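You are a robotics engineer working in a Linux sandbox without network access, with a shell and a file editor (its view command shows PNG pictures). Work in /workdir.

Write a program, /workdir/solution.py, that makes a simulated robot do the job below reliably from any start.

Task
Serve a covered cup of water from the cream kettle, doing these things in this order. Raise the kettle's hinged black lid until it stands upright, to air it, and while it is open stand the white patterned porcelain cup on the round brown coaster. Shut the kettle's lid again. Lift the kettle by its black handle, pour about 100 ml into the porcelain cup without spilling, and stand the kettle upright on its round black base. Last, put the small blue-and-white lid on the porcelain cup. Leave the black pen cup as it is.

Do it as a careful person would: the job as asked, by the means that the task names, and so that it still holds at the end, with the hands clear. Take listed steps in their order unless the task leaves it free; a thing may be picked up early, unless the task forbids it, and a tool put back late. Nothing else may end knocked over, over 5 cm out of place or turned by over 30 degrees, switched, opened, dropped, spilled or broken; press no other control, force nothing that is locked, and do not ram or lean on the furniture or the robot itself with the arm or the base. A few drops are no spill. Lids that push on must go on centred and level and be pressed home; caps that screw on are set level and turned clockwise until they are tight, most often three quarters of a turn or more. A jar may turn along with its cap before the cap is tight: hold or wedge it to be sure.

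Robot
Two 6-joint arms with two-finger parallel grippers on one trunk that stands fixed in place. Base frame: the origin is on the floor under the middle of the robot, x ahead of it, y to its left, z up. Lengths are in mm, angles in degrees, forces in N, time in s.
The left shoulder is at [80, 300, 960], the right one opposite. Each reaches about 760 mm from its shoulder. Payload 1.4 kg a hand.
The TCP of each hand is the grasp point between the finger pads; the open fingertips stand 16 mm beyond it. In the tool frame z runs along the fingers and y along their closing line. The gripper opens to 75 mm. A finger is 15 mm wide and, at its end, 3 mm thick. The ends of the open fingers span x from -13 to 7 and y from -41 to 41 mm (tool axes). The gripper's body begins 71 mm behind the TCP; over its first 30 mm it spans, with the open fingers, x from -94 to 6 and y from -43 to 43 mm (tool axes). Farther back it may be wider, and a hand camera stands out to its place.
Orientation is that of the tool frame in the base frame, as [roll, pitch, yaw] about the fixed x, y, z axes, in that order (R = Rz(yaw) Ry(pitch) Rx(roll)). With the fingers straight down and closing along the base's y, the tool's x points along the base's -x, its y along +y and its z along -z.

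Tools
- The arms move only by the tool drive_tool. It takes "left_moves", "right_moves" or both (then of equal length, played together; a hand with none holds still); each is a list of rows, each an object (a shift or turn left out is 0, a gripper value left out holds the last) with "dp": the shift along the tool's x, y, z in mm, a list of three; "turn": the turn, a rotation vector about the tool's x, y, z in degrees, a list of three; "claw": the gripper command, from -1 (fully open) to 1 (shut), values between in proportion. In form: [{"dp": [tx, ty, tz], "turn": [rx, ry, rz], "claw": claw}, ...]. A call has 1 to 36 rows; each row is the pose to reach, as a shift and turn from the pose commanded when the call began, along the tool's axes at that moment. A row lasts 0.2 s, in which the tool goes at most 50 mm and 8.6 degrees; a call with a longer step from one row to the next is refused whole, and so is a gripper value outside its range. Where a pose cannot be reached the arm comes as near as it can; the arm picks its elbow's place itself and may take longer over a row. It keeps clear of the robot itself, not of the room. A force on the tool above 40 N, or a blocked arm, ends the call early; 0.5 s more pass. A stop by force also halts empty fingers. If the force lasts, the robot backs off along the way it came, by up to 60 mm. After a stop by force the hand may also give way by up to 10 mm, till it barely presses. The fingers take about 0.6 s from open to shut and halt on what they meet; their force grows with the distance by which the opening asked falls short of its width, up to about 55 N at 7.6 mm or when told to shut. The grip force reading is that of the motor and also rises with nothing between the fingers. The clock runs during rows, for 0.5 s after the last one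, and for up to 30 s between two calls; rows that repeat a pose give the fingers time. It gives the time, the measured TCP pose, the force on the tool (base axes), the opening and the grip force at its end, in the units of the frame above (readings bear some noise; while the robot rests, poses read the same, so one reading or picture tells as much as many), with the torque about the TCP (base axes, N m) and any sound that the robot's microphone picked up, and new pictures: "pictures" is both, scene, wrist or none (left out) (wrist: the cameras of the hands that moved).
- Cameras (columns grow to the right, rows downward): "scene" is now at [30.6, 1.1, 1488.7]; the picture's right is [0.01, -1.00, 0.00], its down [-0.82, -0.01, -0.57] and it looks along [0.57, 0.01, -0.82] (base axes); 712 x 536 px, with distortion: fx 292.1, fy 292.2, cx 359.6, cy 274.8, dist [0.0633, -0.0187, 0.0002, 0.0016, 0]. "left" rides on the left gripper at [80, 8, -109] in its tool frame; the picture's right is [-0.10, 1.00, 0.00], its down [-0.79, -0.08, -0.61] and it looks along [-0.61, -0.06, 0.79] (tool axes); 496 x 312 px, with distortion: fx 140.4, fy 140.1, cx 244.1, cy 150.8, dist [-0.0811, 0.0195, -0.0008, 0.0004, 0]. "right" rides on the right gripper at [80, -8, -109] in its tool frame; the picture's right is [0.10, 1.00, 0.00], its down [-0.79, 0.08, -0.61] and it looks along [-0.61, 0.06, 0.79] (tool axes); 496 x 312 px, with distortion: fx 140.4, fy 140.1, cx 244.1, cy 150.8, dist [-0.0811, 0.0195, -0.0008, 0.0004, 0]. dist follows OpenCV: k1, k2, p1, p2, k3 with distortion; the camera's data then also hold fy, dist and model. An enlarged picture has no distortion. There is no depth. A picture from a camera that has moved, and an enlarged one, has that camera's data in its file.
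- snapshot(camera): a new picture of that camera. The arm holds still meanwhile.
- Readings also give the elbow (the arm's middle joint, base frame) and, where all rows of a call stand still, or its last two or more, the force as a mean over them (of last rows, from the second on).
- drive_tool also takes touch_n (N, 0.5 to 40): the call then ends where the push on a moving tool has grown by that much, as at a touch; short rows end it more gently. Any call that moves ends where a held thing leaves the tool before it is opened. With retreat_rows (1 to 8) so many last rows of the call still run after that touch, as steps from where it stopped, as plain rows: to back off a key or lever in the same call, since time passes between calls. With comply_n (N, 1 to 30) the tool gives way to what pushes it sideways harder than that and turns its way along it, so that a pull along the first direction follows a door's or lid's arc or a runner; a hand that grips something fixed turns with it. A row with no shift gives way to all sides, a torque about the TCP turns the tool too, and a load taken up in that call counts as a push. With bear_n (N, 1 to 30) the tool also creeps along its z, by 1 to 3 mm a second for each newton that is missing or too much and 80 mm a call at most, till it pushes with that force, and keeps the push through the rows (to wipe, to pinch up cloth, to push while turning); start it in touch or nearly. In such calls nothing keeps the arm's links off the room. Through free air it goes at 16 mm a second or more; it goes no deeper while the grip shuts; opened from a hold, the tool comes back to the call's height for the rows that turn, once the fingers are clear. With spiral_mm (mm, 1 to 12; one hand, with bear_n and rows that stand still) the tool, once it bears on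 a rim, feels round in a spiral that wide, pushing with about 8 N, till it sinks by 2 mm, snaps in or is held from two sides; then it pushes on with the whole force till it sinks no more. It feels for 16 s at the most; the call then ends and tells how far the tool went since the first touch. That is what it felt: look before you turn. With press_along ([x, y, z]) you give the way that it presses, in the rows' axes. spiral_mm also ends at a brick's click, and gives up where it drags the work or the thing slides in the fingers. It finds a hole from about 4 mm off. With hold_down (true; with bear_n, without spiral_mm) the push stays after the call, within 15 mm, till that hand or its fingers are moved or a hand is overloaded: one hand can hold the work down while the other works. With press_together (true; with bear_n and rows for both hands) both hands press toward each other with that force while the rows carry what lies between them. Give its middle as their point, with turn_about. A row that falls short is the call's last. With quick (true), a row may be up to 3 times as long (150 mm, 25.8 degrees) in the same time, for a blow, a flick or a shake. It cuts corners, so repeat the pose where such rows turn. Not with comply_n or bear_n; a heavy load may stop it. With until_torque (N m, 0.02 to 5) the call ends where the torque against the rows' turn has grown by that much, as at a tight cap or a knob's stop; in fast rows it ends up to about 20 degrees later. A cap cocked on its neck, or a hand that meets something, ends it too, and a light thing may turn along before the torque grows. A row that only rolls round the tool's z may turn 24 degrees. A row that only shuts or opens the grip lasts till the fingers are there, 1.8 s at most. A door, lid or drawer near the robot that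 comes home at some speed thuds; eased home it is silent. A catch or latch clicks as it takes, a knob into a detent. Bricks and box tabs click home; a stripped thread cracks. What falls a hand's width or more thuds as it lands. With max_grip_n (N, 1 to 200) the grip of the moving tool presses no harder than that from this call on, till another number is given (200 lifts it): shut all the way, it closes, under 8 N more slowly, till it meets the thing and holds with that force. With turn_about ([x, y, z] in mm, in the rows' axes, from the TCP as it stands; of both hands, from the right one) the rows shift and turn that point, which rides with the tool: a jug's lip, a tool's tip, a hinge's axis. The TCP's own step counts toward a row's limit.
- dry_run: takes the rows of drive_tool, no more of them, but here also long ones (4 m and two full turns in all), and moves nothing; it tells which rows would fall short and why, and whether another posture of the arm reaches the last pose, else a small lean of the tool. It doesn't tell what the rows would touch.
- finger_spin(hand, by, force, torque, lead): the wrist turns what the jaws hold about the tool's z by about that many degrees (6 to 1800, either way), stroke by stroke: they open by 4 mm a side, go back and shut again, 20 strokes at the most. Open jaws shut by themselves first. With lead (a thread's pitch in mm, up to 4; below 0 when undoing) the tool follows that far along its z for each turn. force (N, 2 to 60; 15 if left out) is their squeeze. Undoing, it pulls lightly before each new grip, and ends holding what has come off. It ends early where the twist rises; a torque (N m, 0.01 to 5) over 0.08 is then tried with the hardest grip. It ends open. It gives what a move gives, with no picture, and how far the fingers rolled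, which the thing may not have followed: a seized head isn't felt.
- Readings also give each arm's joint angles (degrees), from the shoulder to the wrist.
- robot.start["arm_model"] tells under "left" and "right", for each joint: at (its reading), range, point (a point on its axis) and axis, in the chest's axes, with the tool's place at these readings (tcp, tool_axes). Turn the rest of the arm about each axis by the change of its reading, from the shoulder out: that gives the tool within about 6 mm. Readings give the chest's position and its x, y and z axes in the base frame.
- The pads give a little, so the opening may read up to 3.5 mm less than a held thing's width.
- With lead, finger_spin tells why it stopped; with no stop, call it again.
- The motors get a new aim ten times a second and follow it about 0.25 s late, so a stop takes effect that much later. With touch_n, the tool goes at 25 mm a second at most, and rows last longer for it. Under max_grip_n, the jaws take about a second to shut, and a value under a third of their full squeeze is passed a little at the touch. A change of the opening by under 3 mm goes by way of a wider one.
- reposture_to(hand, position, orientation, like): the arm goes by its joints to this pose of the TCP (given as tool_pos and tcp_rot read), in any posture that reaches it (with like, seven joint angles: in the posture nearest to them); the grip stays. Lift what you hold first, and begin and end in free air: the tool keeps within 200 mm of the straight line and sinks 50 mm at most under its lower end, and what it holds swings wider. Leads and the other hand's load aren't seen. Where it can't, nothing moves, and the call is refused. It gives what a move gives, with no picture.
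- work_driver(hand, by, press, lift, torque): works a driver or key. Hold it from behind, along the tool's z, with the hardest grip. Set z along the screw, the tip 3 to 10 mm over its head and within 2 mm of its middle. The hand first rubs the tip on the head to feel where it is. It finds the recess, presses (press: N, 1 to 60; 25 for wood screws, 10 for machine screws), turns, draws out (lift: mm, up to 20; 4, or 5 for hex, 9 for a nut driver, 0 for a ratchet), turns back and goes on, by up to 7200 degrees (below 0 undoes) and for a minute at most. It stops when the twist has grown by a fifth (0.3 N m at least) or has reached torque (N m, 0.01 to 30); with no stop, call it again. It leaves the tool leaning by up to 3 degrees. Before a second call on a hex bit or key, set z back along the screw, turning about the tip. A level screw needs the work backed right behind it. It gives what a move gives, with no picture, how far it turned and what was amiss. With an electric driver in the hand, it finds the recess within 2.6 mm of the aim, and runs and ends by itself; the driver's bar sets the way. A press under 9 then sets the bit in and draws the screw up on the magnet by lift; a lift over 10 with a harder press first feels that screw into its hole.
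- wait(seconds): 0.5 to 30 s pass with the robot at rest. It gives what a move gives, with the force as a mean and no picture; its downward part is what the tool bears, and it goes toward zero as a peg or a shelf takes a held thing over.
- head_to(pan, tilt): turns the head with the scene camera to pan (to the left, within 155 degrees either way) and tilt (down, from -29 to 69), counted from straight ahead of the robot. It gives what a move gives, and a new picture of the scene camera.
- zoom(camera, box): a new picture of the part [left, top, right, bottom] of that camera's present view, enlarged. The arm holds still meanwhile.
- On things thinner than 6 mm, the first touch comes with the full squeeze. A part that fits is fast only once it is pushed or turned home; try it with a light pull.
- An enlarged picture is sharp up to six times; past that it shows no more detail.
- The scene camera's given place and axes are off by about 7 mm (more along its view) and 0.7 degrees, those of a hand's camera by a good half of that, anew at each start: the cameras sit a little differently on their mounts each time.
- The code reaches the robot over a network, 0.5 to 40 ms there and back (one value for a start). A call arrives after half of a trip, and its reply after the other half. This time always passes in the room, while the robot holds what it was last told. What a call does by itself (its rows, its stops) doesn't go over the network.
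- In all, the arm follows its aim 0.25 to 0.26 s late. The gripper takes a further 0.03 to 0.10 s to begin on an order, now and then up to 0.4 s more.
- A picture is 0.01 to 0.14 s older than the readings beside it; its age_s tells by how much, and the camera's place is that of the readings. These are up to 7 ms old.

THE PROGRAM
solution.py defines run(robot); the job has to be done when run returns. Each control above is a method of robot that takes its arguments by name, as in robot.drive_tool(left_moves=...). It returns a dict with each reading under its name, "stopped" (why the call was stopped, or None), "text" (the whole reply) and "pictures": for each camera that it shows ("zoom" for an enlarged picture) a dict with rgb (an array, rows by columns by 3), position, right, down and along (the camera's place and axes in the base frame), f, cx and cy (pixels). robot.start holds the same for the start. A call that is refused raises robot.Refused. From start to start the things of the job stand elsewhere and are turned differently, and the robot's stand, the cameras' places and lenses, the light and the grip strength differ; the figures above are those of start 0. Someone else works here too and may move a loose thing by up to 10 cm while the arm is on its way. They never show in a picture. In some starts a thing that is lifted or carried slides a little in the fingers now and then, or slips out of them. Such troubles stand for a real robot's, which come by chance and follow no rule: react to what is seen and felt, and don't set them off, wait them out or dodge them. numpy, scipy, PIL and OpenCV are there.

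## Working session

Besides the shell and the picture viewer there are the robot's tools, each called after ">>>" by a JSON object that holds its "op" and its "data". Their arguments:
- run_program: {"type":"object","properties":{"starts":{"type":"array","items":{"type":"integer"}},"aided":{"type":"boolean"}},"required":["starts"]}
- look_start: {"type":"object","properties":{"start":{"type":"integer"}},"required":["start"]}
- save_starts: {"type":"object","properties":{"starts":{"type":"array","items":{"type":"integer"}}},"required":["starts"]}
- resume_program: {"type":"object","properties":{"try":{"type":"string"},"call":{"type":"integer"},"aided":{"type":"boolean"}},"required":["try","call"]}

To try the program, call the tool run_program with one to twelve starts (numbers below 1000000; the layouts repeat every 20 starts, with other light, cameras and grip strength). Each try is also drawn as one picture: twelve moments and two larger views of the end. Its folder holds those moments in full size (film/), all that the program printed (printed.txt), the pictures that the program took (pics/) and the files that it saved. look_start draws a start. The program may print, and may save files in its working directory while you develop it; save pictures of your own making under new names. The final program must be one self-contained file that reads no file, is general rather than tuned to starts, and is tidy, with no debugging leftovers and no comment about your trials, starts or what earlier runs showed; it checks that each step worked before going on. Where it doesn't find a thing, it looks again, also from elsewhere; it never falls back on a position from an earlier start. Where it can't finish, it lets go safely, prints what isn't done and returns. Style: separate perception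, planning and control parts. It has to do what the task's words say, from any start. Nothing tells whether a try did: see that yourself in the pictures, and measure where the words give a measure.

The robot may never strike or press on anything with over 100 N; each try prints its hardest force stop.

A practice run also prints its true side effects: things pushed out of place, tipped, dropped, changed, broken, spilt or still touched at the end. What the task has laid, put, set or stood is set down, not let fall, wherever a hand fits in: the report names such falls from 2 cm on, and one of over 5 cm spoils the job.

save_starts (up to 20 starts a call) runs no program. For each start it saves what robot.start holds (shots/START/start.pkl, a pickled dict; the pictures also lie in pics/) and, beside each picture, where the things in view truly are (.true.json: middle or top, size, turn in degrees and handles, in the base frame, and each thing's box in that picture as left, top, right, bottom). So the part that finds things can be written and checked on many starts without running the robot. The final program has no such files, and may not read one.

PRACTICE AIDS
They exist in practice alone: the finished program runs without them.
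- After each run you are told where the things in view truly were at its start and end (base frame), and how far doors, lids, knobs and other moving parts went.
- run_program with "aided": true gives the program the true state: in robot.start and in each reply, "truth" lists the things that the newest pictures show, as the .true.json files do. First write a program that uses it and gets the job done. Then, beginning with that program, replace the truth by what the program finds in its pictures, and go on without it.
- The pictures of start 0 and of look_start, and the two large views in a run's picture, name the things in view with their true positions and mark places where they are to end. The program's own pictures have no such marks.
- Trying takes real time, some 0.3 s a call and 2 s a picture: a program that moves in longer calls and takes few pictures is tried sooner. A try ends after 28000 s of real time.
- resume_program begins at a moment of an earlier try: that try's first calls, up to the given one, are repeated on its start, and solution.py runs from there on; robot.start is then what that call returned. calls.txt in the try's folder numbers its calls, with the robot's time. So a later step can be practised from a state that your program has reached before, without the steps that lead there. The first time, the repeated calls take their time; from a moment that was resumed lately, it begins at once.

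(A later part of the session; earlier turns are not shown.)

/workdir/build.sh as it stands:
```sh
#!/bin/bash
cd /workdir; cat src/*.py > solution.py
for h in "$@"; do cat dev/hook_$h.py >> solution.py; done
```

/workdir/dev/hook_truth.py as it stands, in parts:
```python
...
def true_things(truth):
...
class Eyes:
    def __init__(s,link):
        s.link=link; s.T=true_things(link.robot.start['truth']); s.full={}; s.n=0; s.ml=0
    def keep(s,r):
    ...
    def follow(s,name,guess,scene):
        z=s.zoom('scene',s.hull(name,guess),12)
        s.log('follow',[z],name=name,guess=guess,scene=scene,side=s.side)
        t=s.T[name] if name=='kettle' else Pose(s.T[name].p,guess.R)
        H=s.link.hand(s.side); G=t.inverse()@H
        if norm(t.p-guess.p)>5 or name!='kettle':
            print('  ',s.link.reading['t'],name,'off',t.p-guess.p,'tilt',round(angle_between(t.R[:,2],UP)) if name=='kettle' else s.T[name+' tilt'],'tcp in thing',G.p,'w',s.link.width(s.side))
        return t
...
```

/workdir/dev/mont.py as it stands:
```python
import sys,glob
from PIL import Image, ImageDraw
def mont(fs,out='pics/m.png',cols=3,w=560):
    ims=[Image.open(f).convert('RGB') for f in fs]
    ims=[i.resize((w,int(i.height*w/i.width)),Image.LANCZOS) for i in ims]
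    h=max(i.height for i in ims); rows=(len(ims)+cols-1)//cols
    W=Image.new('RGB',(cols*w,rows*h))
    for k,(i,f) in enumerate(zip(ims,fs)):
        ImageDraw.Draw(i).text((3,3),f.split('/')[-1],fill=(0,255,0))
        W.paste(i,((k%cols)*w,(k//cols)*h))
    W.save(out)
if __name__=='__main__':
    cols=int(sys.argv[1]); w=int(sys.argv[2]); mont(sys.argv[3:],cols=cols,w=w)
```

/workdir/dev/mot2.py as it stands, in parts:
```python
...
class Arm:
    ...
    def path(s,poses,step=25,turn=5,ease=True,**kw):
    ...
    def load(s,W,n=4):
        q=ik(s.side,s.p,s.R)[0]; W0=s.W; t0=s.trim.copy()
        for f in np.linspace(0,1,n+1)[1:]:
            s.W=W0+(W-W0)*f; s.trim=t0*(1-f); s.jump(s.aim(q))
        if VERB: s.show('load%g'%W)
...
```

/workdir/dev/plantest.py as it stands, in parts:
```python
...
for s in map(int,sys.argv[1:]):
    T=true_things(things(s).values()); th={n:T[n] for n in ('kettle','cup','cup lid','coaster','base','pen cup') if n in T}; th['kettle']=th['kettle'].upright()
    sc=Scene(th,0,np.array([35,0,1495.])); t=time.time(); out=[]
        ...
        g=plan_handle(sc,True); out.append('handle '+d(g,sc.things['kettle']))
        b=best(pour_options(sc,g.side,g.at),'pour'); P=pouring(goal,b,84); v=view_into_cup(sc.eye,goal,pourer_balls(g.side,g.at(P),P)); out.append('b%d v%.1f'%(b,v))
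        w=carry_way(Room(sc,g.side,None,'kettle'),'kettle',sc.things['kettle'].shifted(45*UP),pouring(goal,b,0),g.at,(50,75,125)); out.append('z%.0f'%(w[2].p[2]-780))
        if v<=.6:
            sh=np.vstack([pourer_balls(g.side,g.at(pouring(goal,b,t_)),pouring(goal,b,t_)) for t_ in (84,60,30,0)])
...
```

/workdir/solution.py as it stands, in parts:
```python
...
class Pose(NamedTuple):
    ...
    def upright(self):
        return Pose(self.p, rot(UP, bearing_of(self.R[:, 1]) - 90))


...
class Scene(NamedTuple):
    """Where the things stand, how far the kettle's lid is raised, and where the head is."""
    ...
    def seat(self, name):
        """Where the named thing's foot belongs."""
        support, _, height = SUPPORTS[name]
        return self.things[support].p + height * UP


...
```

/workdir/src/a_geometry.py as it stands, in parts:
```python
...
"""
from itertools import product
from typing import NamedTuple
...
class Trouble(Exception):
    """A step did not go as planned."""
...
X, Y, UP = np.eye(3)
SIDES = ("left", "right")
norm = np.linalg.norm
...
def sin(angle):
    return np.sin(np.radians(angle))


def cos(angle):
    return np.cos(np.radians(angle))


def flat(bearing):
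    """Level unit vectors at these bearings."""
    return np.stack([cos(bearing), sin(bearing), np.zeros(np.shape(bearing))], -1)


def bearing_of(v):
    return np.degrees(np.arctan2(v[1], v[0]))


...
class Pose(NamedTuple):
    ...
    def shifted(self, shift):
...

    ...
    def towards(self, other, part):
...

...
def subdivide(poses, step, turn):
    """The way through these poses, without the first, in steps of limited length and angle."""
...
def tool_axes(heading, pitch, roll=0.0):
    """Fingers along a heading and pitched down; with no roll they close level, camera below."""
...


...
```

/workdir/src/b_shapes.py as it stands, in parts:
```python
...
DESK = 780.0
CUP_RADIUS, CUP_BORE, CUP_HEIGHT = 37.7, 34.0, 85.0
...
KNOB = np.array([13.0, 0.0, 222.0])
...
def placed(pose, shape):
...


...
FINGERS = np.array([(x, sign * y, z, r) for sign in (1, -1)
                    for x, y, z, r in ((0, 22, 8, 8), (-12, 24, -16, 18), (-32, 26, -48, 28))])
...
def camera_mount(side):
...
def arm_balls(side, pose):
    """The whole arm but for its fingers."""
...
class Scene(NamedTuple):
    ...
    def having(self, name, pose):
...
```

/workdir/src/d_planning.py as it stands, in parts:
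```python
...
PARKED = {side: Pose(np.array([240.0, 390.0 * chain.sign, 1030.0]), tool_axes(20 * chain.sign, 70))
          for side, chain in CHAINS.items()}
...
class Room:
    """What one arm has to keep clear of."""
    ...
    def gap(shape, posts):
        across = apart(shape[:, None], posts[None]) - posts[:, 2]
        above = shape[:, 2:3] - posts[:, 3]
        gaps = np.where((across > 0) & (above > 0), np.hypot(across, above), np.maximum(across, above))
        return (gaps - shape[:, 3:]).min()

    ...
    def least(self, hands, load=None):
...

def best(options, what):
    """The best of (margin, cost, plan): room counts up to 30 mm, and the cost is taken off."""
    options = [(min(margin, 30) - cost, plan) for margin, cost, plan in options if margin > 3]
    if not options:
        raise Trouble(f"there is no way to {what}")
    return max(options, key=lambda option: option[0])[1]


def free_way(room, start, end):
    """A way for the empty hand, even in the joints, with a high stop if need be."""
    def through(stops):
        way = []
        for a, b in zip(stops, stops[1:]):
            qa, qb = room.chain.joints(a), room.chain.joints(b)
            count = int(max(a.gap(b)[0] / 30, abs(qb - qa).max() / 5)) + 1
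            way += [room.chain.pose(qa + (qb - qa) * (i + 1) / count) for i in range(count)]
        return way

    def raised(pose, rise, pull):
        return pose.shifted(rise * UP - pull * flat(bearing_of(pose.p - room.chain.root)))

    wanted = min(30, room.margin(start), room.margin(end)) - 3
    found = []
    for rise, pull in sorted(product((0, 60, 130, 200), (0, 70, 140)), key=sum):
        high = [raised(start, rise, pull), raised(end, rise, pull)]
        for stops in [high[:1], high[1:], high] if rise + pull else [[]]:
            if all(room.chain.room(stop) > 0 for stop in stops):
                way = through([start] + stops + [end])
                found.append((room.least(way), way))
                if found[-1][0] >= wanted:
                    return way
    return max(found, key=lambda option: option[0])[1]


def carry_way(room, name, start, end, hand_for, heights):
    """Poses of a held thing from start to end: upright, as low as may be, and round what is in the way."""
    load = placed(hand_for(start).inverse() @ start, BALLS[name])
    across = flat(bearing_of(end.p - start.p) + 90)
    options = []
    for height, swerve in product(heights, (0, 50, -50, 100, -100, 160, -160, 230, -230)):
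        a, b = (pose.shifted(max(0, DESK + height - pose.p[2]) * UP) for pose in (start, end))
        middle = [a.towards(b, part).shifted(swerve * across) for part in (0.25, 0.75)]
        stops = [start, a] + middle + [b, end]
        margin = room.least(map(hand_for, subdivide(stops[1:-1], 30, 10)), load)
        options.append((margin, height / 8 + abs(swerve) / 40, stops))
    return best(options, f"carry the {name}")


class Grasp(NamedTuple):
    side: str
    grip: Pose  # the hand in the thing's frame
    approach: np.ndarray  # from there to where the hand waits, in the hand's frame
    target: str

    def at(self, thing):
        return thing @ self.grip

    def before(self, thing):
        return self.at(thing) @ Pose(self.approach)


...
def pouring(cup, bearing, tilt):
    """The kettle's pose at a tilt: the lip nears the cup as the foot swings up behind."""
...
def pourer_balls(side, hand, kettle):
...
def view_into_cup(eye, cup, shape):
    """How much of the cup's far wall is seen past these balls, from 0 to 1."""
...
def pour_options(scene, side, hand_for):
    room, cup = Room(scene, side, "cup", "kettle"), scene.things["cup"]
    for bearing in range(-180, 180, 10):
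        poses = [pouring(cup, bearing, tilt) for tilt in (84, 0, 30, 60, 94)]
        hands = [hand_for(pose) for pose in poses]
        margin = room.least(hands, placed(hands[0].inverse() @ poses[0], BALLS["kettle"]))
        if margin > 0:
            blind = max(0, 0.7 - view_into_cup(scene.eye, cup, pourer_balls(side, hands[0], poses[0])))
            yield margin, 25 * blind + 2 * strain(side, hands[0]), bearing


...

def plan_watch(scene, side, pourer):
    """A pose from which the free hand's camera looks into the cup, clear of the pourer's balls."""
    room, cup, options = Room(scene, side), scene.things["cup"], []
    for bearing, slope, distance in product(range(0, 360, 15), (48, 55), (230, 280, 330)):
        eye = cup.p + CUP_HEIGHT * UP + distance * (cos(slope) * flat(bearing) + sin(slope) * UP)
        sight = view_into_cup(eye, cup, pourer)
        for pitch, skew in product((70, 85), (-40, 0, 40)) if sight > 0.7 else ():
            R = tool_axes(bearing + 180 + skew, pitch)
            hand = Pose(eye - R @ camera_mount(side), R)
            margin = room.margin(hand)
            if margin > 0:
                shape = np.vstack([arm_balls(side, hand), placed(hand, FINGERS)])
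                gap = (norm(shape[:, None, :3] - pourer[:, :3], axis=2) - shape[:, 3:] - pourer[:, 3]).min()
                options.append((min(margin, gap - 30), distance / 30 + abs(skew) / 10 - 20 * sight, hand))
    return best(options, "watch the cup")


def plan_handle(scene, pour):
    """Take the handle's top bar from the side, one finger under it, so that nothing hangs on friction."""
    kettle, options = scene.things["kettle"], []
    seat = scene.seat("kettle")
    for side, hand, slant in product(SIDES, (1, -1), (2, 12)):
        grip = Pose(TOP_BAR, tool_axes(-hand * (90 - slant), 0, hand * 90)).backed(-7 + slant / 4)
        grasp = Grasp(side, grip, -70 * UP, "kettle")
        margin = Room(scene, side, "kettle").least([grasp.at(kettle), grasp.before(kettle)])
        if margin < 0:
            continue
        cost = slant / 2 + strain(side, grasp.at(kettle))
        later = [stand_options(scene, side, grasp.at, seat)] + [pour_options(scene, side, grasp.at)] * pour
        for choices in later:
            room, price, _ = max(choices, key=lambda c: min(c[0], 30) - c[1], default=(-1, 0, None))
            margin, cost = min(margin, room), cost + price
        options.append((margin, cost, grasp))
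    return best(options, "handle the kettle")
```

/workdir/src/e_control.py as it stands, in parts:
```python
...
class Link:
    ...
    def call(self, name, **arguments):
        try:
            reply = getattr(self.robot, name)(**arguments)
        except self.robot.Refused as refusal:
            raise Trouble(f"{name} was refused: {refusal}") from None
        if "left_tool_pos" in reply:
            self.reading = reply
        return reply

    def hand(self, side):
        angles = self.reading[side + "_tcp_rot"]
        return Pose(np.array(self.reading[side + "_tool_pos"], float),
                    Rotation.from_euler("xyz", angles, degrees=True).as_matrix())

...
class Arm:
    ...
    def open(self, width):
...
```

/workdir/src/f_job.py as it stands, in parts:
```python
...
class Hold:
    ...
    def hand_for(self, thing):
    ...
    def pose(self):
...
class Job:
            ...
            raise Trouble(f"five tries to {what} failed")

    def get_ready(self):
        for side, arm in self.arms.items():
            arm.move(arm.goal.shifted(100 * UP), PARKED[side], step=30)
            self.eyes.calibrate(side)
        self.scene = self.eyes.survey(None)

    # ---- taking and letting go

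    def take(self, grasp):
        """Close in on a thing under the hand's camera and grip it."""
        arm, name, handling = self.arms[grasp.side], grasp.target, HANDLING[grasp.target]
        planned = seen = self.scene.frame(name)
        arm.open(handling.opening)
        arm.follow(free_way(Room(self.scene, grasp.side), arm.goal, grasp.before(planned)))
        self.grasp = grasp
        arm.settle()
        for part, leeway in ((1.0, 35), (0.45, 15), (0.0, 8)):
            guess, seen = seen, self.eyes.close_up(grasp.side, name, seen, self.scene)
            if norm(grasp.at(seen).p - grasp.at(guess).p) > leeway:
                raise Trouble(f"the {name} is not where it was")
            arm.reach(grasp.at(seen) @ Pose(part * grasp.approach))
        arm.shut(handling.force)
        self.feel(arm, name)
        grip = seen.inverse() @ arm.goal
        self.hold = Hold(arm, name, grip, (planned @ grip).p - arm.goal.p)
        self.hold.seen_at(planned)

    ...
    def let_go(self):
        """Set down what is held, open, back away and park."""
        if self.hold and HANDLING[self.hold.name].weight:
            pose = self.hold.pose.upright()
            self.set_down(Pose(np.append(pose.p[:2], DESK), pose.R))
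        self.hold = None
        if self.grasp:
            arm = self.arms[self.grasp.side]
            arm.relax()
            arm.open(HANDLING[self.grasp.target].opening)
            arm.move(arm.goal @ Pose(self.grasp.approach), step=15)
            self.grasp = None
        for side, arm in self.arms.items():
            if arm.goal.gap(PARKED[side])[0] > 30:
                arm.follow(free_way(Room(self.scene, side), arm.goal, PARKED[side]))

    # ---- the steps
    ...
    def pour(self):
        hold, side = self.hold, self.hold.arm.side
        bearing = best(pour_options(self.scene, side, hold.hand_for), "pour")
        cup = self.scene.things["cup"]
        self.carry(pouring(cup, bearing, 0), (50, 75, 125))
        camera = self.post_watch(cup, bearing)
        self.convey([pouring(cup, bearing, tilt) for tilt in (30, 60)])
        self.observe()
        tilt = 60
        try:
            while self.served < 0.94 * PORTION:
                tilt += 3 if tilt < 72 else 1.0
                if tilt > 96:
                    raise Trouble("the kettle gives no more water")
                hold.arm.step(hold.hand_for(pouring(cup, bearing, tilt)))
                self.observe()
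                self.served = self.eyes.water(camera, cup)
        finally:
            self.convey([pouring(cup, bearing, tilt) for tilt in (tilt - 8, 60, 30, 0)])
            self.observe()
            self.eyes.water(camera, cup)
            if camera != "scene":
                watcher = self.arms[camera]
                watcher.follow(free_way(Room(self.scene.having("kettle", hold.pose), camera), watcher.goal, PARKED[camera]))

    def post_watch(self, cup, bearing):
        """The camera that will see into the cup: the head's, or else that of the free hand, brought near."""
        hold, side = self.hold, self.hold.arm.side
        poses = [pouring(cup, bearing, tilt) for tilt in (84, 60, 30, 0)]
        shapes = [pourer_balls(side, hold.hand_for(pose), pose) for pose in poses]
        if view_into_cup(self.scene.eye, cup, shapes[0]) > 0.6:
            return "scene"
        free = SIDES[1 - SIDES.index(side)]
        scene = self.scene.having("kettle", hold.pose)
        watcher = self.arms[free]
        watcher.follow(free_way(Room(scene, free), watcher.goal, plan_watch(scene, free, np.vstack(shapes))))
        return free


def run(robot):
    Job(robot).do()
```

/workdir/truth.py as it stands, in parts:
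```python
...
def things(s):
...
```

```bash
cd /workdir && python3 - <<'E'
s=open('src/d_planning.py').read()
a=s.index('def plan_watch'); b=s.index('def plan_handle')
s=s[:a]+'''def plan_watch(scene, side, pourer):
    """A pose from which the free hand's camera looks into the cup; pourer lists the other's balls at each tilt."""
    room, cup, others, options = Room(scene, side), scene.things["cup"], np.vstack(pourer), []
    for bearing, slope, distance in product(range(0, 360, 10), (47, 54), (220, 270, 330)):
        sight = -cos(slope) * flat(bearing) - sin(slope) * UP
        eye = cup.p + CUP_HEIGHT * UP - distance * sight
        view = view_into_cup(eye, cup, pourer[0])
        for turn, pitch, roll in product((-30, 0, 30), (45, 60, 75, 90), (-90, -45, 0, 45, 90)) if view > 0.7 else ():
            R = tool_axes(bearing_of(eye - room.chain.root) + turn, pitch, roll)
            x, y, z = sight @ R
            if -0.35 * z < x < 0 and abs(y) < z:
                hand = Pose(eye - R @ camera_mount(side), R)
                margin = room.margin(hand)
                if margin > 0:
                    shape = np.vstack([arm_balls(side, hand), placed(hand, FINGERS)])
                    gap = (norm(shape[:, None, :3] - others[:, :3], axis=2) - shape[:, 3:] - others[:, 3]).min()
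                    options.append((min(margin, gap - 30), distance / 30 + 5 * abs(y) - 20 * view, hand))
    return best(options, "watch the cup")


def plan_pour(scene, side, hand_for):
    """The bearing to pour along, and where the free hand is to watch from (None if the head sees enough)."""
    cup, free = scene.things["cup"], SIDES[1 - SIDES.index(side)]
    for margin, _, bearing in sorted(pour_options(scene, side, hand_for), key=merit, reverse=True):
        poses = [pouring(cup, bearing, tilt) for tilt in (84, 60, 30, 0)]
        pourer = [pourer_balls(side, hand_for(pose), pose) for pose in poses]
        if view_into_cup(scene.eye, cup, pourer[0]) > 0.6:
            return bearing, None
        with suppress(Trouble):
            return bearing, plan_watch(scene.having("kettle", poses[-1]), free, pourer)
    raise Trouble("there is no way to pour")


'''+s[b:]
a=s.index('def best('); b=s.index('def free_way')
s=s[:a]+'''def merit(option):
    """Of an option (margin, cost, plan): room counts up to 30 mm, and the cost is taken off."""
    return min(option[0], 30) - option[1]


def best(options, what):
    options = [option for option in options if option[0] > 3]
    if not options:
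        raise Trouble(f"there is no way to {what}")
    return max(options, key=merit)[2]


'''+s[b:]
s=s.replace('''max(choices, key=lambda c: min(c[0], 30) - c[1], default=(-1, 0, None))''','''max(choices, key=merit, default=(-1, 0, None))''')
a=s.index('''    options = []
    for height, swerve in product(heights'''); b=s.index('class Grasp')
s=s[:a]+'''    swerves, options = (0, 40, -40, 80, -80, 130, -130, 200, -200), []
    for cost, height, first, second in sorted((h / 4 + (abs(a) + abs(b) + abs(a - b)) / 80, h, a, b)
                                              for h, a, b in product(heights, swerves, swerves)):
        if any(option[0] > 3 and merit(option) > 30 - cost for option in options):
            break
        a, b = (pose.shifted(max(0, DESK + height - pose.p[2]) * UP) for pose in (start, end))
        stops = [start, a, a.towards(b, 0.25).shifted(first * across), a.towards(b, 0.75).shifted(second * across), b, end]
        options.append((room.least(map(hand_for, subdivide(stops[1:-1], 30, 10)), load), cost, stops))
    return best(options, f"carry the {name}")


'''+s[b:]
s=s.replace('''        if margin > 0:
            blind''','''        if margin > 3:
            blind''')
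open('src/d_planning.py','w').write(s)
s=open('src/a_geometry.py').read()
s=s.replace('from itertools','from contextlib import suppress\nfrom itertools')
open('src/a_geometry.py','w').write(s)

s=open('src/f_job.py').read()
a=s.index('    def post_watch'); b=s.index('def run(')
s=s[:a].rstrip()+'\n\n\n'+s[b:]
s=s.replace('''        bearing = best(pour_options(self.scene, side, hold.hand_for), "pour")
''','''        bearing, lookout = plan_pour(self.scene, side, hold.hand_for)
''')
s=s.replace('''        camera = self.post_watch(cup, bearing)
''','''        camera = "scene" if lookout is None else SIDES[1 - SIDES.index(side)]
        if lookout is not None:
            self.travel(camera, lookout)
''')
s=s.replace('''            if camera != "scene":
                watcher = self.arms[camera]
                watcher.follow(free_way(Room(self.scene.having("kettle", hold.pose), camera), watcher.goal, PARKED[camera]))
''','''            if lookout is not None:
                self.travel(camera, PARKED[camera])
''')
s=s.replace('''        arm.follow(free_way(Room(self.scene, grasp.side), arm.goal, grasp.before(planned)))
''','''        self.travel(grasp.side, grasp.before(planned))
''')
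s=s.replace('''                arm.follow(free_way(Room(self.scene, side), arm.goal, PARKED[side]))
''','''                self.travel(side, PARKED[side])
''')
s=s.replace('''    # ---- taking and letting go
''','''    # ---- taking and letting go

    def travel(self, side, goal):
        """Move an empty hand."""
        scene = self.scene.having(self.hold.name, self.hold.pose) if self.hold else self.scene
        self.arms[side].follow(free_way(Room(scene, side), self.arms[side].goal, goal))
''')
open('src/f_job.py','w').write(s)

s=open('dev/hook_truth.py').read()
s=s.replace("s.full={};","s.T.setdefault('base',Pose(np.array([650,-190,780.]))); s.full={};")
open('dev/hook_truth.py','w').write(s)
s=open('dev/plantest.py').read()
s=s.replace("T=true_things(things(s).values());","T=true_things(things(s).values()); T.setdefault('base',Pose(np.array([650,-190,780.])));")
s=s.replace("b=best(pour_options(sc,g.side,g.at),'pour');","b,h=plan_pour(sc,g.side,g.at);")
a=s.index("        if v<=.6"); b=s.index("        st=best")
s=s[:a]+"        if h: out.append('watch %s'%(h.p-goal.p))\n"+s[b:]
open('dev/plantest.py','w').write(s)
E
./build.sh truth; python3 dev/plantest.py $(seq 0 19)
```

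```text
0 knob r h20 p5 | cup r h2 p30>r h25 p30 | z23 | handle r h12 p-0 | b130 v1.0 | z50 | stand b70 | z52 | lid r h1 p68>r h25 p68 | z44 1s
1 knob r h20 p15 | cup r h2 p35>r h17 p35 | z23 | handle r h2 p-0 | b130 v1.0 | z50 | stand b90 | z52 | lid r h1 p55>r h17 p55 | z44 1s
2 knob r h20 p5 | cup r h2 p42>r h18 p42 | z23 | handle r h12 p-0 | b80 v1.0 | z125 | stand b70 | z125 | lid r h2 p68>r h18 p68 | z44 1s
3 knob l h0 p15 | cup l h-25 p42>l h-18 p42 | z23 | handle l h2 p-0 | TROUBLE there is no way to pour 2s
4 knob l h0 p15 | cup r h12 p50>r h29 p50 | z23 | handle r h2 p-0 | b130 v1.0 | z50 | stand b90 | z52 | lid r h19 p55>r h29 p55 | z44 1s
5 knob l h0 p15 | cup r h6 p42>r h24 p42 | z23 | handle r h2 p-0 | b130 v1.0 | z50 | stand b90 | z52 | lid r h11 p55>r h24 p55 | z44 1s
6 knob l h0 p15 | cup r h18 p42>r h35 p42 | z23 | handle l h12 p-0 | b10 v0.0 | z50 | watch [  39.6 -102.2  285.3] | stand b40 | z52 | lid l h-40 p55>l h-28 p55 | z44 2s
7 knob l h0 p15 | cup r h33 p25>r h44 p25 | z23 | handle l h12 p-0 | TROUBLE there is no way to pour 2s
8 knob l h0 p15 | cup l h-28 p50>l h-16 p50 | z23 | handle l h12 p-0 | TROUBLE there is no way to pour 2s
9 knob r h20 p5 | cup r h3 p30>r h22 p30 | z23 | handle r h12 p-0 | b90 v1.0 | z50 | stand b70 | z52 | lid r h5 p55>r h22 p55 | z44 1s
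10 knob l h0 p15 | cup r h6 p35>r h21 p35 | z23 | handle r h12 p-0 | b130 v1.0 | z50 | stand b90 | z52 | lid r h6 p55>r h21 p55 | z44 1s
11 knob r h20 p5 | cup r h18 p50>r h26 p50 | z23 | handle r h12 p-0 | b100 v1.0 | z75 | stand b70 | z75 | lid r h12 p55>r h26 p55 | z44 1sTraceback (most recent call last):
  File "/workdir/dev/plantest.py", line 15, in <module>
    g=plan_handle(sc,True); out.append('handle '+d(g,sc.things['kettle']))
  File "<string>", line 569, in plan_handle
  File "<string>", line 507, in pour_options
  File "<string>", line 351, in least
  File "<string>", line 346, in margin
  File "<string>", line 336, in gap
    return umr_minimum(a, axis, None, out, keepdims, initial, where)
ValueError: zero-size array to reduction operation minimum which has no identity
```

```bash
cd /workdir && sed -i 's/return (gaps - shape\[:, 3:\]).min()/return (gaps - shape[:, 3:]).min(initial=np.inf)/' src/d_planning.py && ./build.sh truth && python3 dev/plantest.py $(seq 12 19); cat > /tmp/t.py <<'E'
import sys
sys.path.insert(0,'/workdir')
exec(open('/workdir/solution.py').read())
from truth import things
for s in (3,7,8):
    T=true_things(things(s).values()); th={n:T[n] for n in ('kettle','cup','cup lid','coaster','base','pen cup') if n in T}; th['kettle']=th['kettle'].upright()
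    sc=Scene(th,0,np.array([35,0,1495.])); cup=Pose(sc.seat('cup')); sc=sc.having('cup',cup)
    g=plan_handle(sc,True)
    for m,c,b in pour_options(sc,g.side,g.at):
        P=pouring(cup,b,84); sh=pourer_balls(g.side,g.at(P),P)
        v=[view_into_cup(cup.p+85*UP+270*(cos(50)*flat(a)+sin(50)*UP),cup,sh) for a in range(-180,180,15)]
        print(s,b,round(m),round(c),' '.join('%d'%min(9,10*x) for x in v))
E
python3 /tmp/t.py
```

```text
12 knob r h1 p15 | cup r h3 p60>r h11 p60 | z23 | handle l h-11 p-0 | b-150 v1.0 | z50 | stand b-90 | z52 | lid r h-14 p68>r h11 p68 | z44 1s
13 knob r h20 p5 | cup r h3 p35>r h22 p35 | z23 | handle r h12 p-0 | b90 v1.0 | z50 | stand b70 | z52 | lid r h4 p68>r h22 p68 | z44 1s
14 knob r h20 p5 | cup r h3 p25>r h21 p25 | z23 | handle r h12 p-0 | b70 v0.9 | z125 | stand b70 | z75 | lid r h3 p68>r h21 p68 | z44 1s
15 knob r h0 p15 | cup r h-7 p60>r h8 p60 | z23 | handle r h12 p-0 | b80 v1.0 | z125 | stand b60 | z125 | lid r h-13 p68>r h8 p68 | z44 2s
16 knob r h20 p5 | cup r h4 p50>r h20 p50 | z23 | handle r h12 p-0 | b80 v1.0 | z125 | stand b70 | z125 | lid r h22 p55>r h20 p55 | z55 2s
17 knob l h0 p15 | cup r h15 p50>r h33 p50 | z23 | handle r h2 p-0 | b130 v1.0 | z50 | stand b90 | z52 | lid l h-45 p55>l h-30 p55 | z44 1s
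18 knob r h20 p5 | cup r h1 p30>r h22 p30 | z23 | handle r h12 p-0 | b70 v0.8 | z75 | stand b70 | z75 | lid r h2 p68>r h22 p68 | z44 1s
19 knob l h0 p15 | cup r h5 p35>r h24 p35 | z23 | handle r h2 p-0 | b130 v1.0 | z50 | stand b90 | z52 | lid r h8 p55>r h24 p55 | z44 1s
3 30 14 27 0 0 0 0 0 0 1 6 9 9 9 9 9 9 9 9 9 9 9 9 9 0 0 0
3 40 35 26 0 0 0 0 0 0 0 2 9 9 9 9 9 9 9 9 9 9 9 9 9 9 0 0
3 50 16 24 0 0 0 0 0 0 0 1 5 9 9 9 9 9 9 9 9 9 9 9 9 9 0 0
3 60 13 23 0 0 0 0 0 0 0 0 1 6 9 9 9 9 9 9 9 9 9 9 9 9 9 0
3 70 22 23 0 0 0 0 0 0 0 0 0 2 9 9 9 9 9 9 9 9 9 9 9 9 9 9
3 80 20 24 0 0 0 0 0 0 0 0 0 1 5 9 9 9 9 9 9 9 9 9 9 9 9 9
3 90 19 26 0 0 0 0 0 0 0 0 0 0 1 6 9 9 9 9 9 9 9 9 9 9 9 9
3 100 24 27 9 0 0 0 0 0 0 0 0 0 0 2 9 9 9 9 9 9 9 9 9 9 9 9
3 110 25 28 9 0 0 0 0 0 0 0 0 0 0 1 5 9 9 9 9 9 9 9 9 9 9 9
7 20 13 28 0 0 0 0 0 1 5 9 9 9 9 9 9 9 9 9 9 9 9 9 5 0 0 0
7 30 30 27 0 0 0 0 0 0 1 6 9 9 9 9 9 9 9 9 9 9 9 9 9 0 0 0
7 40 12 26 0 0 0 0 0 0 0 2 9 9 9 9 9 9 9 9 9 9 9 9 9 9 0 1
7 50 30 24 0 0 0 0 0 0 0 1 5 9 9 9 9 9 9 9 9 9 9 9 9 9 5 0
7 60 32 19 0 0 0 0 0 0 0 0 1 6 9 9 9 9 9 9 9 9 9 9 9 9 9 0
7 70 30 21 0 1 0 0 0 0 0 0 0 2 9 9 9 9 9 9 9 9 9 9 9 9 9 9
7 80 22 25 5 0 0 0 0 0 0 0 0 1 5 9 9 9 9 9 9 9 9 9 9 9 9 9
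7 90 22 26 9 0 0 0 0 0 0 0 0 0 1 6 9 9 9 9 9 9 9 9 9 9 9 9
7 100 21 27 9 9 0 1 0 0 0 0 0 0 0 2 9 9 9 9 9 9 9 9 9 9 9 9
8 30 19 27 0 0 0 0 0 0 1 6 9 9 9 9 9 9 9 9 9 9 9 9 9 0 0 0
8 40 21 26 0 0 0 0 0 0 0 2 9 9 9 9 9 9 9 9 9 9 9 9 9 9 0 1
8 50 16 24 0 0 0 0 0 0 0 1 5 9 9 9 9 9 9 9 9 9 9 9 9 9 5 0
8 60 20 20 0 0 0 0 0 0 0 0 1 6 9 9 9 9 9 9 9 9 9 9 9 9 9 0
8 70 22 21 0 1 0 0 0 0 0 0 0 2 9 9 9 9 9 9 9 9 9 9 9 9 9 9
8 80 5 24 5 0 0 0 0 0 0 0 0 1 5 9 9 9 9 9 9 9 9 9 9 9 9 9
```

```bash
cd /workdir && python3 - <<'E'
s=open('src/d_planning.py').read()
a=s.index('def plan_watch'); b=s.index('def plan_pour')
s=s[:a]+'''def plan_watch(scene, side, pourer):
    """A pose from which the free hand's camera looks into the cup; pourer lists the other's balls at each tilt."""
    room, cup, others, options = Room(scene, side), scene.things["cup"], np.vstack(pourer), []
    axes = np.array([tool_axes(bearing_of(cup.p - room.chain.root) + turn, pitch, roll) for turn, pitch, roll
                     in product(range(-60, 61, 20), range(10, 80, 15), range(-100, 101, 20))])
    for bearing, slope, distance in product(range(0, 360, 10), (48, 54), (230, 280, 340)):
        sight = -cos(slope) * flat(bearing) - sin(slope) * UP
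        eye = cup.p + CUP_HEIGHT * UP - distance * sight
        view = view_into_cup(eye, cup, pourer[0])
        x, y, z = (sight @ axes).T
        for R in axes[(view > 0.7) & (-0.35 * z < x) & (x < -0.05 * z) & (abs(y) < z)]:
            hand = Pose(eye - R @ camera_mount(side), R)
            margin = room.margin(hand)
            if margin > 0:
                shape = np.vstack([arm_balls(side, hand), placed(hand, FINGERS)])
                gap = (norm(shape[:, None, :3] - others[:, :3], axis=2) - shape[:, 3:] - others[:, 3]).min()
                options.append((min(margin, gap - 30), distance / 30 + 8 * abs(sight @ R[:, 1]) - 20 * view, hand))
    return best(options, "watch the cup")


'''+s[b:]
open('src/d_planning.py','w').write(s)
E
./build.sh truth; python3 dev/plantest.py 3 6 7 8
```

```text
3 knob l h0 p15 | cup l h-25 p42>l h-18 p42 | z23 | handle l h2 p-0 | b40 v0.0 | z50 | watch [ 45.1 -81.4 321.6] | stand b40 | z52 | lid l h-35 p68>l h-18 p68 | z44 1s
6 knob l h0 p15 | cup r h18 p42>r h35 p42 | z23 | handle l h12 p-0 | b10 v0.0 | z50 | watch [  -3.7 -103.7  292.9] | stand b40 | z52 | lid l h-40 p55>l h-28 p55 | z44 1s
7 knob l h0 p15 | cup r h33 p25>r h44 p25 | z23 | handle l h12 p-0 | b30 v0.0 | z50 | watch [  8.8 -98.  324.7] | stand b40 | z52 | lid l h-37 p45>l h-17 p45 | z44 2s
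8 knob l h0 p15 | cup l h-28 p50>l h-16 p50 | z23 | handle l h12 p-0 | b40 v0.0 | z50 | watch [ 39.2 -91.5 297.1] | stand b40 | z125 | lid l h-34 p68>l h-16 p68 | z44 2s
```

>>> {"op": "run_program", "data": {"starts": [1], "aided": true}}

```text
start 1: the program crashed; ended at 3 s after 2 calls; force stops 0; side effects: none; picture: runs/026_start1/film.png
truly, at the start (base frame, mm): kettle lid middle [661.0, 67.0, 979.0], turned to -0.0 degrees (shut 0.0, open 82.0); porcelain cup middle [731.0, -277.0, 823.0], turned -78.0 degrees; coaster middle [556.0, -150.0, 784.0], turned -180.0 degrees; kettle middle [660.0, 39.0, 878.0], turned -90.0 degrees; kettle base top [750.0, -110.0, 797.0], turned 90.0 degrees; cup lid middle [473.0, -291.0, 796.0], turned -108.0 degrees; pen cup middle [565.0, -435.0, 836.0], turned -90.0 degrees; receipt pad middle [498.0, 513.0, 798.0], turned -98.0 degrees; envelope middle [500.0, 511.0, 794.0], turned -105.0 degrees; envelope middle [501.0, 509.0, 790.0], turned -110.0 degrees; notebook middle [565.0, -485.0, 783.0], turned -90.0 degrees; paper stack middle [634.0, 515.0, 784.0], turned -93.0 degrees; kettle switch middle [563.0, 15.0, 802.0], turned to -0.0 degrees (shut 0.0, open 14.0); tissue roll middle [655.0, 562.0, 839.0], turned -90.0 degrees; brass windmill middle [685.0, -550.0, 921.0], turned -125.0 degrees; windmill rotor middle [672.0, -541.0, 1011.0], turned to 0.0 degrees (shut 0.0, open 360.0)
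truly, at the end (base frame, mm): kettle lid middle [661.0, 67.0, 979.0], turned to -0.0 degrees (shut 0.0, open 82.0); porcelain cup middle [731.0, -277.0, 823.0], turned -78.0 degrees; coaster middle [556.0, -150.0, 784.0], turned -180.0 degrees; kettle middle [660.0, 39.0, 878.0], turned -90.0 degrees; kettle base top [750.0, -110.0, 797.0], turned 90.0 degrees; cup lid middle [473.0, -291.0, 796.0], turned -108.0 degrees; pen cup middle [565.0, -435.0, 836.0], turned -90.0 degrees; notebook middle [565.0, -485.0, 783.0], turned -90.0 degrees; kettle switch middle [563.0, 15.0, 802.0], turned to -0.0 degrees (shut 0.0, open 14.0); receipt pad middle [498.0, 513.0, 798.0], turned -98.0 degrees; envelope middle [500.0, 511.0, 794.0], turned -105.0 degrees; envelope middle [501.0, 509.0, 790.0], turned -110.0 degrees; brass windmill middle [685.0, -550.0, 921.0], turned -125.0 degrees; windmill rotor middle [672.0, -541.0, 1011.0], turned to 0.0 degrees (shut 0.0, open 360.0); right shallow desk drawer middle [685.0, -445.0, 661.0], slid to 0.0 (shut 0.0, open 360.0); kettle base middle [750.0, -110.0, 791.0], turned -90.0 degrees
truly, parts that move: kettle lid turns from 0 (shut) to 82 (open) degrees: -0 at the start, -0 to -0 on the way, -0 at the end; kettle switch turns from 0 (shut) to 14 (open) degrees: -0 at the start, -0 to -0 on the way, -0 at the end; windmill rotor turns from 0 (shut) to 360 (open) degrees: 0 at the start, 0 to 0 on the way, 0 at the end; right shallow desk drawer slides from 0 (shut) to 360 (open) mm: 0 at the start, 0 to 0 on the way, 0 at the end
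Traceback (most recent call last):
  File "solution.py", line 1000, in run
    Job(robot).do()
    ~~~~~~~~~~~~~^^
  File "solution.py", line 807, in do
    self.get_ready()
    ~~~~~~~~~~~~~~^^
  File "solution.py", line 832, in get_ready
    self.eyes.calibrate(side)
    ~~~~~~~~~~~~~~~~~~~^^^^^^
  File "solution.py", line 1057, in calibrate
    p=s.snap(side); H=s.link.hand(side)
  File "solution.py", line 1044, in snap
    p=s.keep(s.link.call('snapshot',camera=cam))['pictures'][cam]; s.full[cam]=p; return p
      ~~~~~~^^^^^^^^^^^^^^^^^^^^^^^^^^^^^^^^^^^^
  File "solution.py", line 1041, in keep
    if 'truth' in r: s.T.update(true_things(r['truth']))
                                ~~~~~~~~~~~^^^^^^^^^^^^
  File "solution.py", line 1024, in true_things
    if 'kettle base' in T: out['base']=Pose(np.array(T['kettle base']['top'])-17*UP)
                                                     ~~~~~~~~~~~~~~~~^^^^^^^
KeyError: 'top'
```

```bash
cd /workdir && python3 - <<'E'
s=open('dev/hook_truth.py').read()
s=s.replace("""out['base']=Pose(np.array(T['kettle base']['top'])-17*UP)""","""t=T['kettle base']; out['base']=Pose(np.append(t.get('top',t.get('centre'))[:2],780.))""")
s=s.replace("""    if 'kettle base' in T: t=""","""    if 'kettle base' in T:
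        t=""")
open('dev/hook_truth.py','w').write(s)
E
./build.sh truth; python3 -c "import ast;ast.parse(open('solution.py').read())"
```

```text
(no output)
```

>>> {"op": "run_program", "data": {"starts": [1], "aided": true}}

```text
start 1: the program ran to its end; ended at 155 s after 158 calls; force stops 0; side effects: none; picture: runs/027_start1/film.png
truly, at the start (base frame, mm): kettle lid middle [661.0, 67.0, 979.0], turned to -0.0 degrees (shut 0.0, open 82.0); porcelain cup middle [731.0, -277.0, 823.0], turned -78.0 degrees; coaster middle [556.0, -150.0, 784.0], turned -180.0 degrees; kettle middle [660.0, 39.0, 878.0], turned -90.0 degrees; kettle base top [750.0, -110.0, 797.0], turned 90.0 degrees; cup lid middle [473.0, -291.0, 796.0], turned -108.0 degrees; pen cup middle [565.0, -435.0, 836.0], turned -90.0 degrees; receipt pad middle [498.0, 513.0, 798.0], turned -98.0 degrees; envelope middle [500.0, 511.0, 794.0], turned -105.0 degrees; envelope middle [501.0, 509.0, 790.0], turned -110.0 degrees; notebook middle [565.0, -485.0, 783.0], turned -90.0 degrees; paper stack middle [634.0, 515.0, 784.0], turned -93.0 degrees; kettle switch middle [563.0, 15.0, 802.0], turned to -0.0 degrees (shut 0.0, open 14.0); tissue roll middle [655.0, 562.0, 839.0], turned -90.0 degrees; brass windmill middle [685.0, -550.0, 921.0], turned -125.0 degrees; windmill rotor middle [672.0, -541.0, 1011.0], turned to 0.0 degrees (shut 0.0, open 360.0)
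truly, at the end (base frame, mm): kettle lid middle [661.0, 67.0, 979.0], turned to -0.0 degrees (shut 0.0, open 82.0); porcelain cup middle [731.0, -277.0, 823.0], turned -78.0 degrees; coaster middle [556.0, -150.0, 784.0], turned -180.0 degrees; kettle middle [660.0, 39.0, 878.0], turned -90.0 degrees; kettle base top [750.0, -110.0, 797.0], turned 90.0 degrees; cup lid middle [473.0, -291.0, 796.0], turned -108.0 degrees; receipt pad middle [498.0, 513.0, 798.0], turned -98.0 degrees; envelope middle [500.0, 511.0, 794.0], turned -105.0 degrees; envelope middle [501.0, 509.0, 790.0], turned -110.0 degrees; pen cup middle [565.0, -435.0, 836.0], turned -90.0 degrees; notebook middle [565.0, -485.0, 783.0], turned -90.0 degrees
truly, parts that move: kettle lid turns from 0 (shut) to 82 (open) degrees: -0 at the start, -0 to -0 on the way, -0 at the end; kettle switch turns from 0 (shut) to 14 (open) degrees: -0 at the start, -0 to -0 on the way, 0 at the end; windmill rotor turns from 0 (shut) to 360 (open) degrees: 0 at the start, 0 to 0 on the way, 0 at the end; right shallow desk drawer slides from 0 (shut) to 360 (open) mm: 0 at the start, 0 to 0 on the way, 0 at the end; wide desk drawer slides from 0 (shut) to 320 (open) mm: 0 at the start, 0 to 0 on the way, 0 at the end
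7.4 survey angle -0.0 {'kettle': (660, 69, 780), 'cup': (731, -277, 780), 'cup lid': (473, -291, 780), 'coaster': (556, -150, 780)}
While trying to raise the kettle's lid: the kettle lid is not in the fingers.
35.7 survey angle -0.0 {'kettle': (660, 69, 780), 'cup': (731, -277, 780), 'cup lid': (473, -291, 780), 'coaster': (556, -150, 780)}
While trying to raise the kettle's lid: the kettle lid is not in the fingers.
67.2 survey angle -0.0 {'kettle': (660, 69, 779), 'cup': (731, -277, 780), 'cup lid': (473, -291, 780), 'coaster': (556, -150, 780)}
While trying to raise the kettle's lid: the kettle lid is not in the fingers.
95.2 survey angle -0.0 {'kettle': (660, 69, 779), 'cup': (731, -277, 780), 'cup lid': (473, -291, 780), 'coaster': (556, -150, 780)}
While trying to raise the kettle's lid: the kettle lid is not in the fingers.
123.9 survey angle -0.0 {'kettle': (660, 69, 779), 'cup': (731, -277, 780), 'cup lid': (473, -291, 780), 'coaster': (556, -150, 780)}
While trying to raise the kettle's lid: the kettle lid is not in the fingers.
155.2 survey angle -0.0 {'kettle': (660, 69, 779), 'cup': (731, -277, 780), 'cup lid': (473, -291, 780), 'coaster': (556, -150, 780)}
Stopped, because five tries to raise the kettle's lid failed. Not done: raise the kettle's lid; stand the cup on the coaster; shut the kettle's lid; pour the water; stand the kettle on its base; put the lid on the cup.
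```

```bash
cd /workdir; sed -n 1,34p runs/027_start1/calls.txt | cut -c1-170; ls runs/027_start1 | head -20; python3 dev/mont.py 3 560 $(ls runs/027_start1/pics/*_zoom.png | sed -n '1,3p;9,11p')
```

```text
1 3.1 s drive_tool
2 3.1 s snapshot
3 3.2 s zoom
4 6.3 s drive_tool
5 6.3 s snapshot
6 6.3 s zoom
7 7.4 s head_to
8 7.5 s snapshot
9 7.5 s zoom
10 7.5 s zoom
11 7.5 s zoom
12 7.5 s zoom
13 7.5 s zoom
14 7.6 s zoom
15 8.8 s drive_tool
16 13.8 s drive_tool
17 13.8 s snapshot
18 13.8 s zoom
19 14.9 s drive_tool
20 14.9 s snapshot
21 14.9 s zoom
22 16.3 s drive_tool
23 17.3 s drive_tool
24 18.2 s drive_tool
25 19.1 s drive_tool
26 20.0 s drive_tool
27 21.0 s drive_tool
28 21.9 s drive_tool
29 22.0 s snapshot
30 22.0 s zoom
31 23.3 s drive_tool
32 27.0 s drive_tool
33 27.8 s reposture_to
34 28.9 s drive_tool
calls.txt
d001_calibrate.pkl
d002_calibrate.pkl
d003_survey.pkl
d004_close.pkl
d005_close.pkl
d006_close.pkl
d007_survey.pkl
d008_close.pkl
d009_close.pkl
d010_close.pkl
d011_survey.pkl
d012_close.pkl
d013_close.pkl
d014_close.pkl
d015_survey.pkl
d016_close.pkl
d017_close.pkl
d018_close.pkl
d019_survey.pkl
```

View /workdir/pics/m.png

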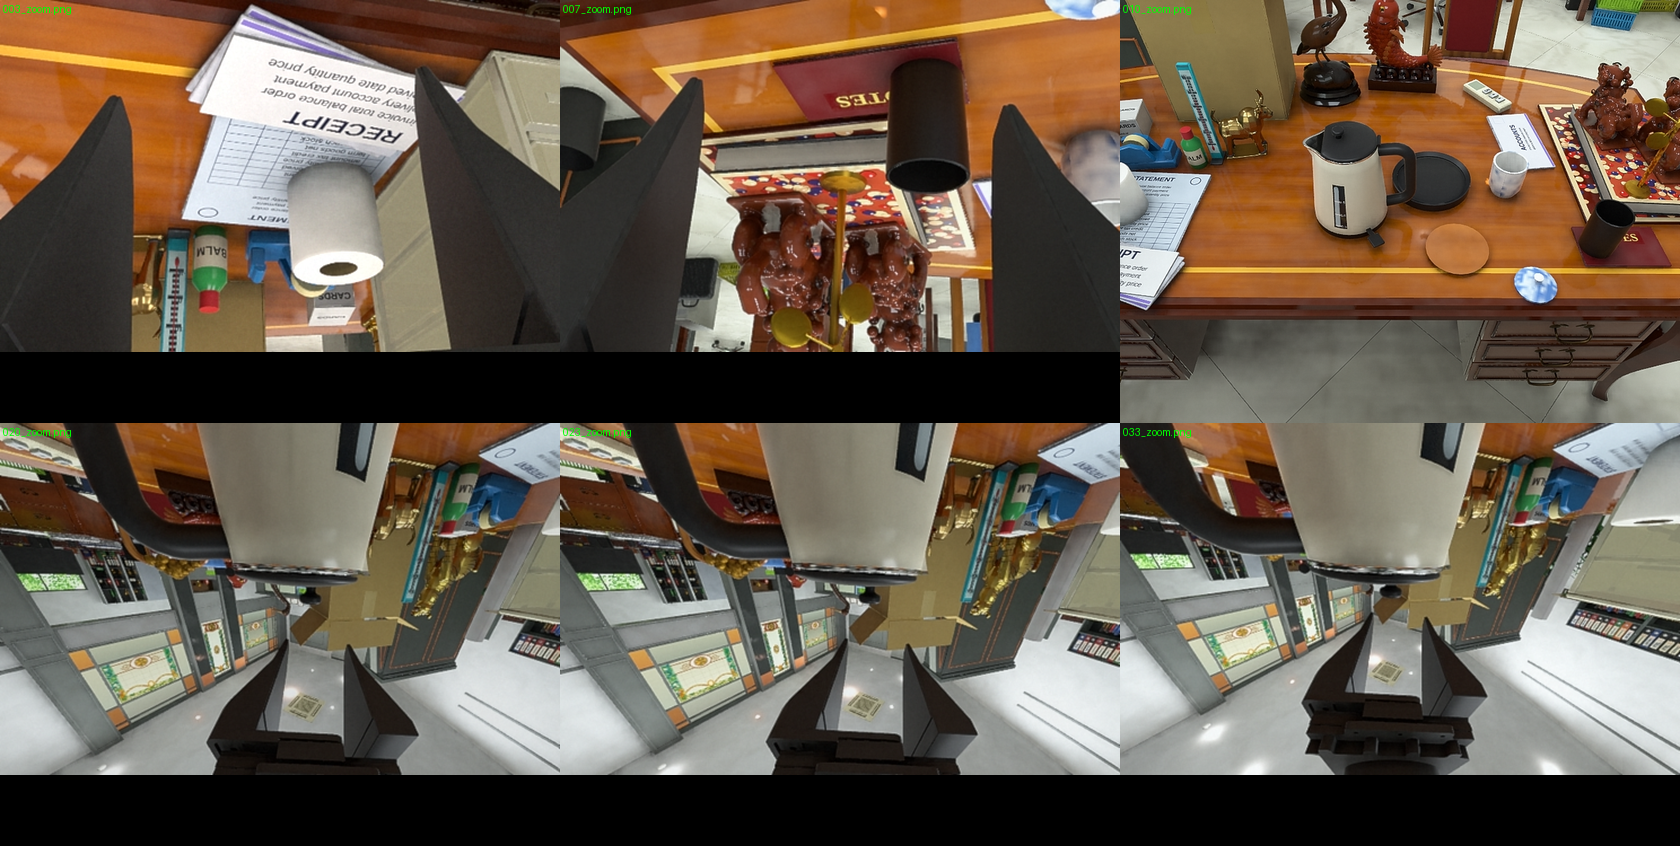

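```bash
cd /workdir && cat > dev/data.py <<'E'
import sys,glob,pickle
sys.path.insert(0,'/workdir')
import numpy as np,cv2
_src=''.join(open(f).read() for f in sorted(glob.glob('/workdir/src/*.py')))
open('/tmp/built.py','w').write(_src)
exec(compile(_src,'/tmp/built.py','exec'))
np.set_printoptions(precision=1,suppress=True,linewidth=200)
def fancy(v):
    if isinstance(v,tuple) and v and isinstance(v[0],str):
        return Pose(v[1],v[2]) if v[0]=='Pose' else Scene(fancy(v[1]),v[2],v[3])
    if isinstance(v,dict): return {k:fancy(x) for k,x in v.items()}
    return v
def rec(f,pics=True):
    d=pickle.load(open(f,'rb')); P=d.pop('pics'); d=fancy(d); d['file']=f
    d['pics']=[dict(p,rgb=cv2.imdecode(p['rgb'],1) if pics else None) for p in P]
    return d
def hand(d,side=None):
    side=side or d['side']; r=d['reading']
    return Pose(np.array(r[side+'_tool_pos'],float),Rotation.from_euler('xyz',r[side+'_tcp_rot'],degrees=True).as_matrix())
def sheet(ims,cols,w,out='/workdir/pics/m.png',labels=None):
    ims=[cv2.resize(i,(w,int(i.shape[0]*w/i.shape[1])),interpolation=cv2.INTER_AREA) for i in ims]
    rows=[ims[i:i+cols] for i in range(0,len(ims),cols)]; hs=[min(int(w*1.2),max(i.shape[0] for i in r)) for r in rows]
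    W=np.zeros((sum(hs),cols*w,3),np.uint8); y=0; k=0
    for r,h in zip(rows,hs):
        for c,i in enumerate(r):
            if i.shape[0]>h: i=cv2.resize(i,(int(i.shape[1]*h/i.shape[0]),h),interpolation=cv2.INTER_AREA)
            W[y:y+i.shape[0],c*w:c*w+i.shape[1]]=i
            if labels: cv2.putText(W,labels[k],(c*w+3,y+13),0,.45,(0,255,0),1)
            k+=1
        y+=h
    cv2.imwrite(out,W[:,:,::-1])
E
python3 - <<'E'
exec(open('/workdir/dev/data.py').read())
for f in sorted(glob.glob('/workdir/runs/027_start1/d00[4-7]*.pkl')):
    d=rec(f); r=d['reading']; print(f[-16:],r['right_tool_pos'],r['right_tcp_rot'],r['right_width'],d['truth']['kettle'].at(KNOB))
E
ls runs/027_start1/film; python3 dev/mont.py 3 560 $(ls runs/027_start1/film/* | sed -n '1,6p')
```

```text
1/d004_close.pkl [600.4, 62.3, 1019.7] [178.7, 74.8, -161.2] 48.1 [ 660.   83. 1002.]
1/d005_close.pkl [600.4, 62.3, 1019.9] [178.7, 74.8, -161.3] 48.1 [ 660.   83. 1002.]
1/d006_close.pkl [633.7, 72.0, 1009.9] [179.9, 74.9, -160.3] 48.1 [ 660.   83. 1002.]
/d007_survey.pkl [237.9, -388.4, 1029.3] [180.0, 19.9, 160.1] 48.3 [ 660.   83. 1002.]
00_0s.png
01_7s.png
02_19s.png
03_36s.png
04_54s.png
05_67s.png
06_79s.png
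07_95s.png
08_115s.png
09_131s.png
10_146s.png
11_155s.png
```

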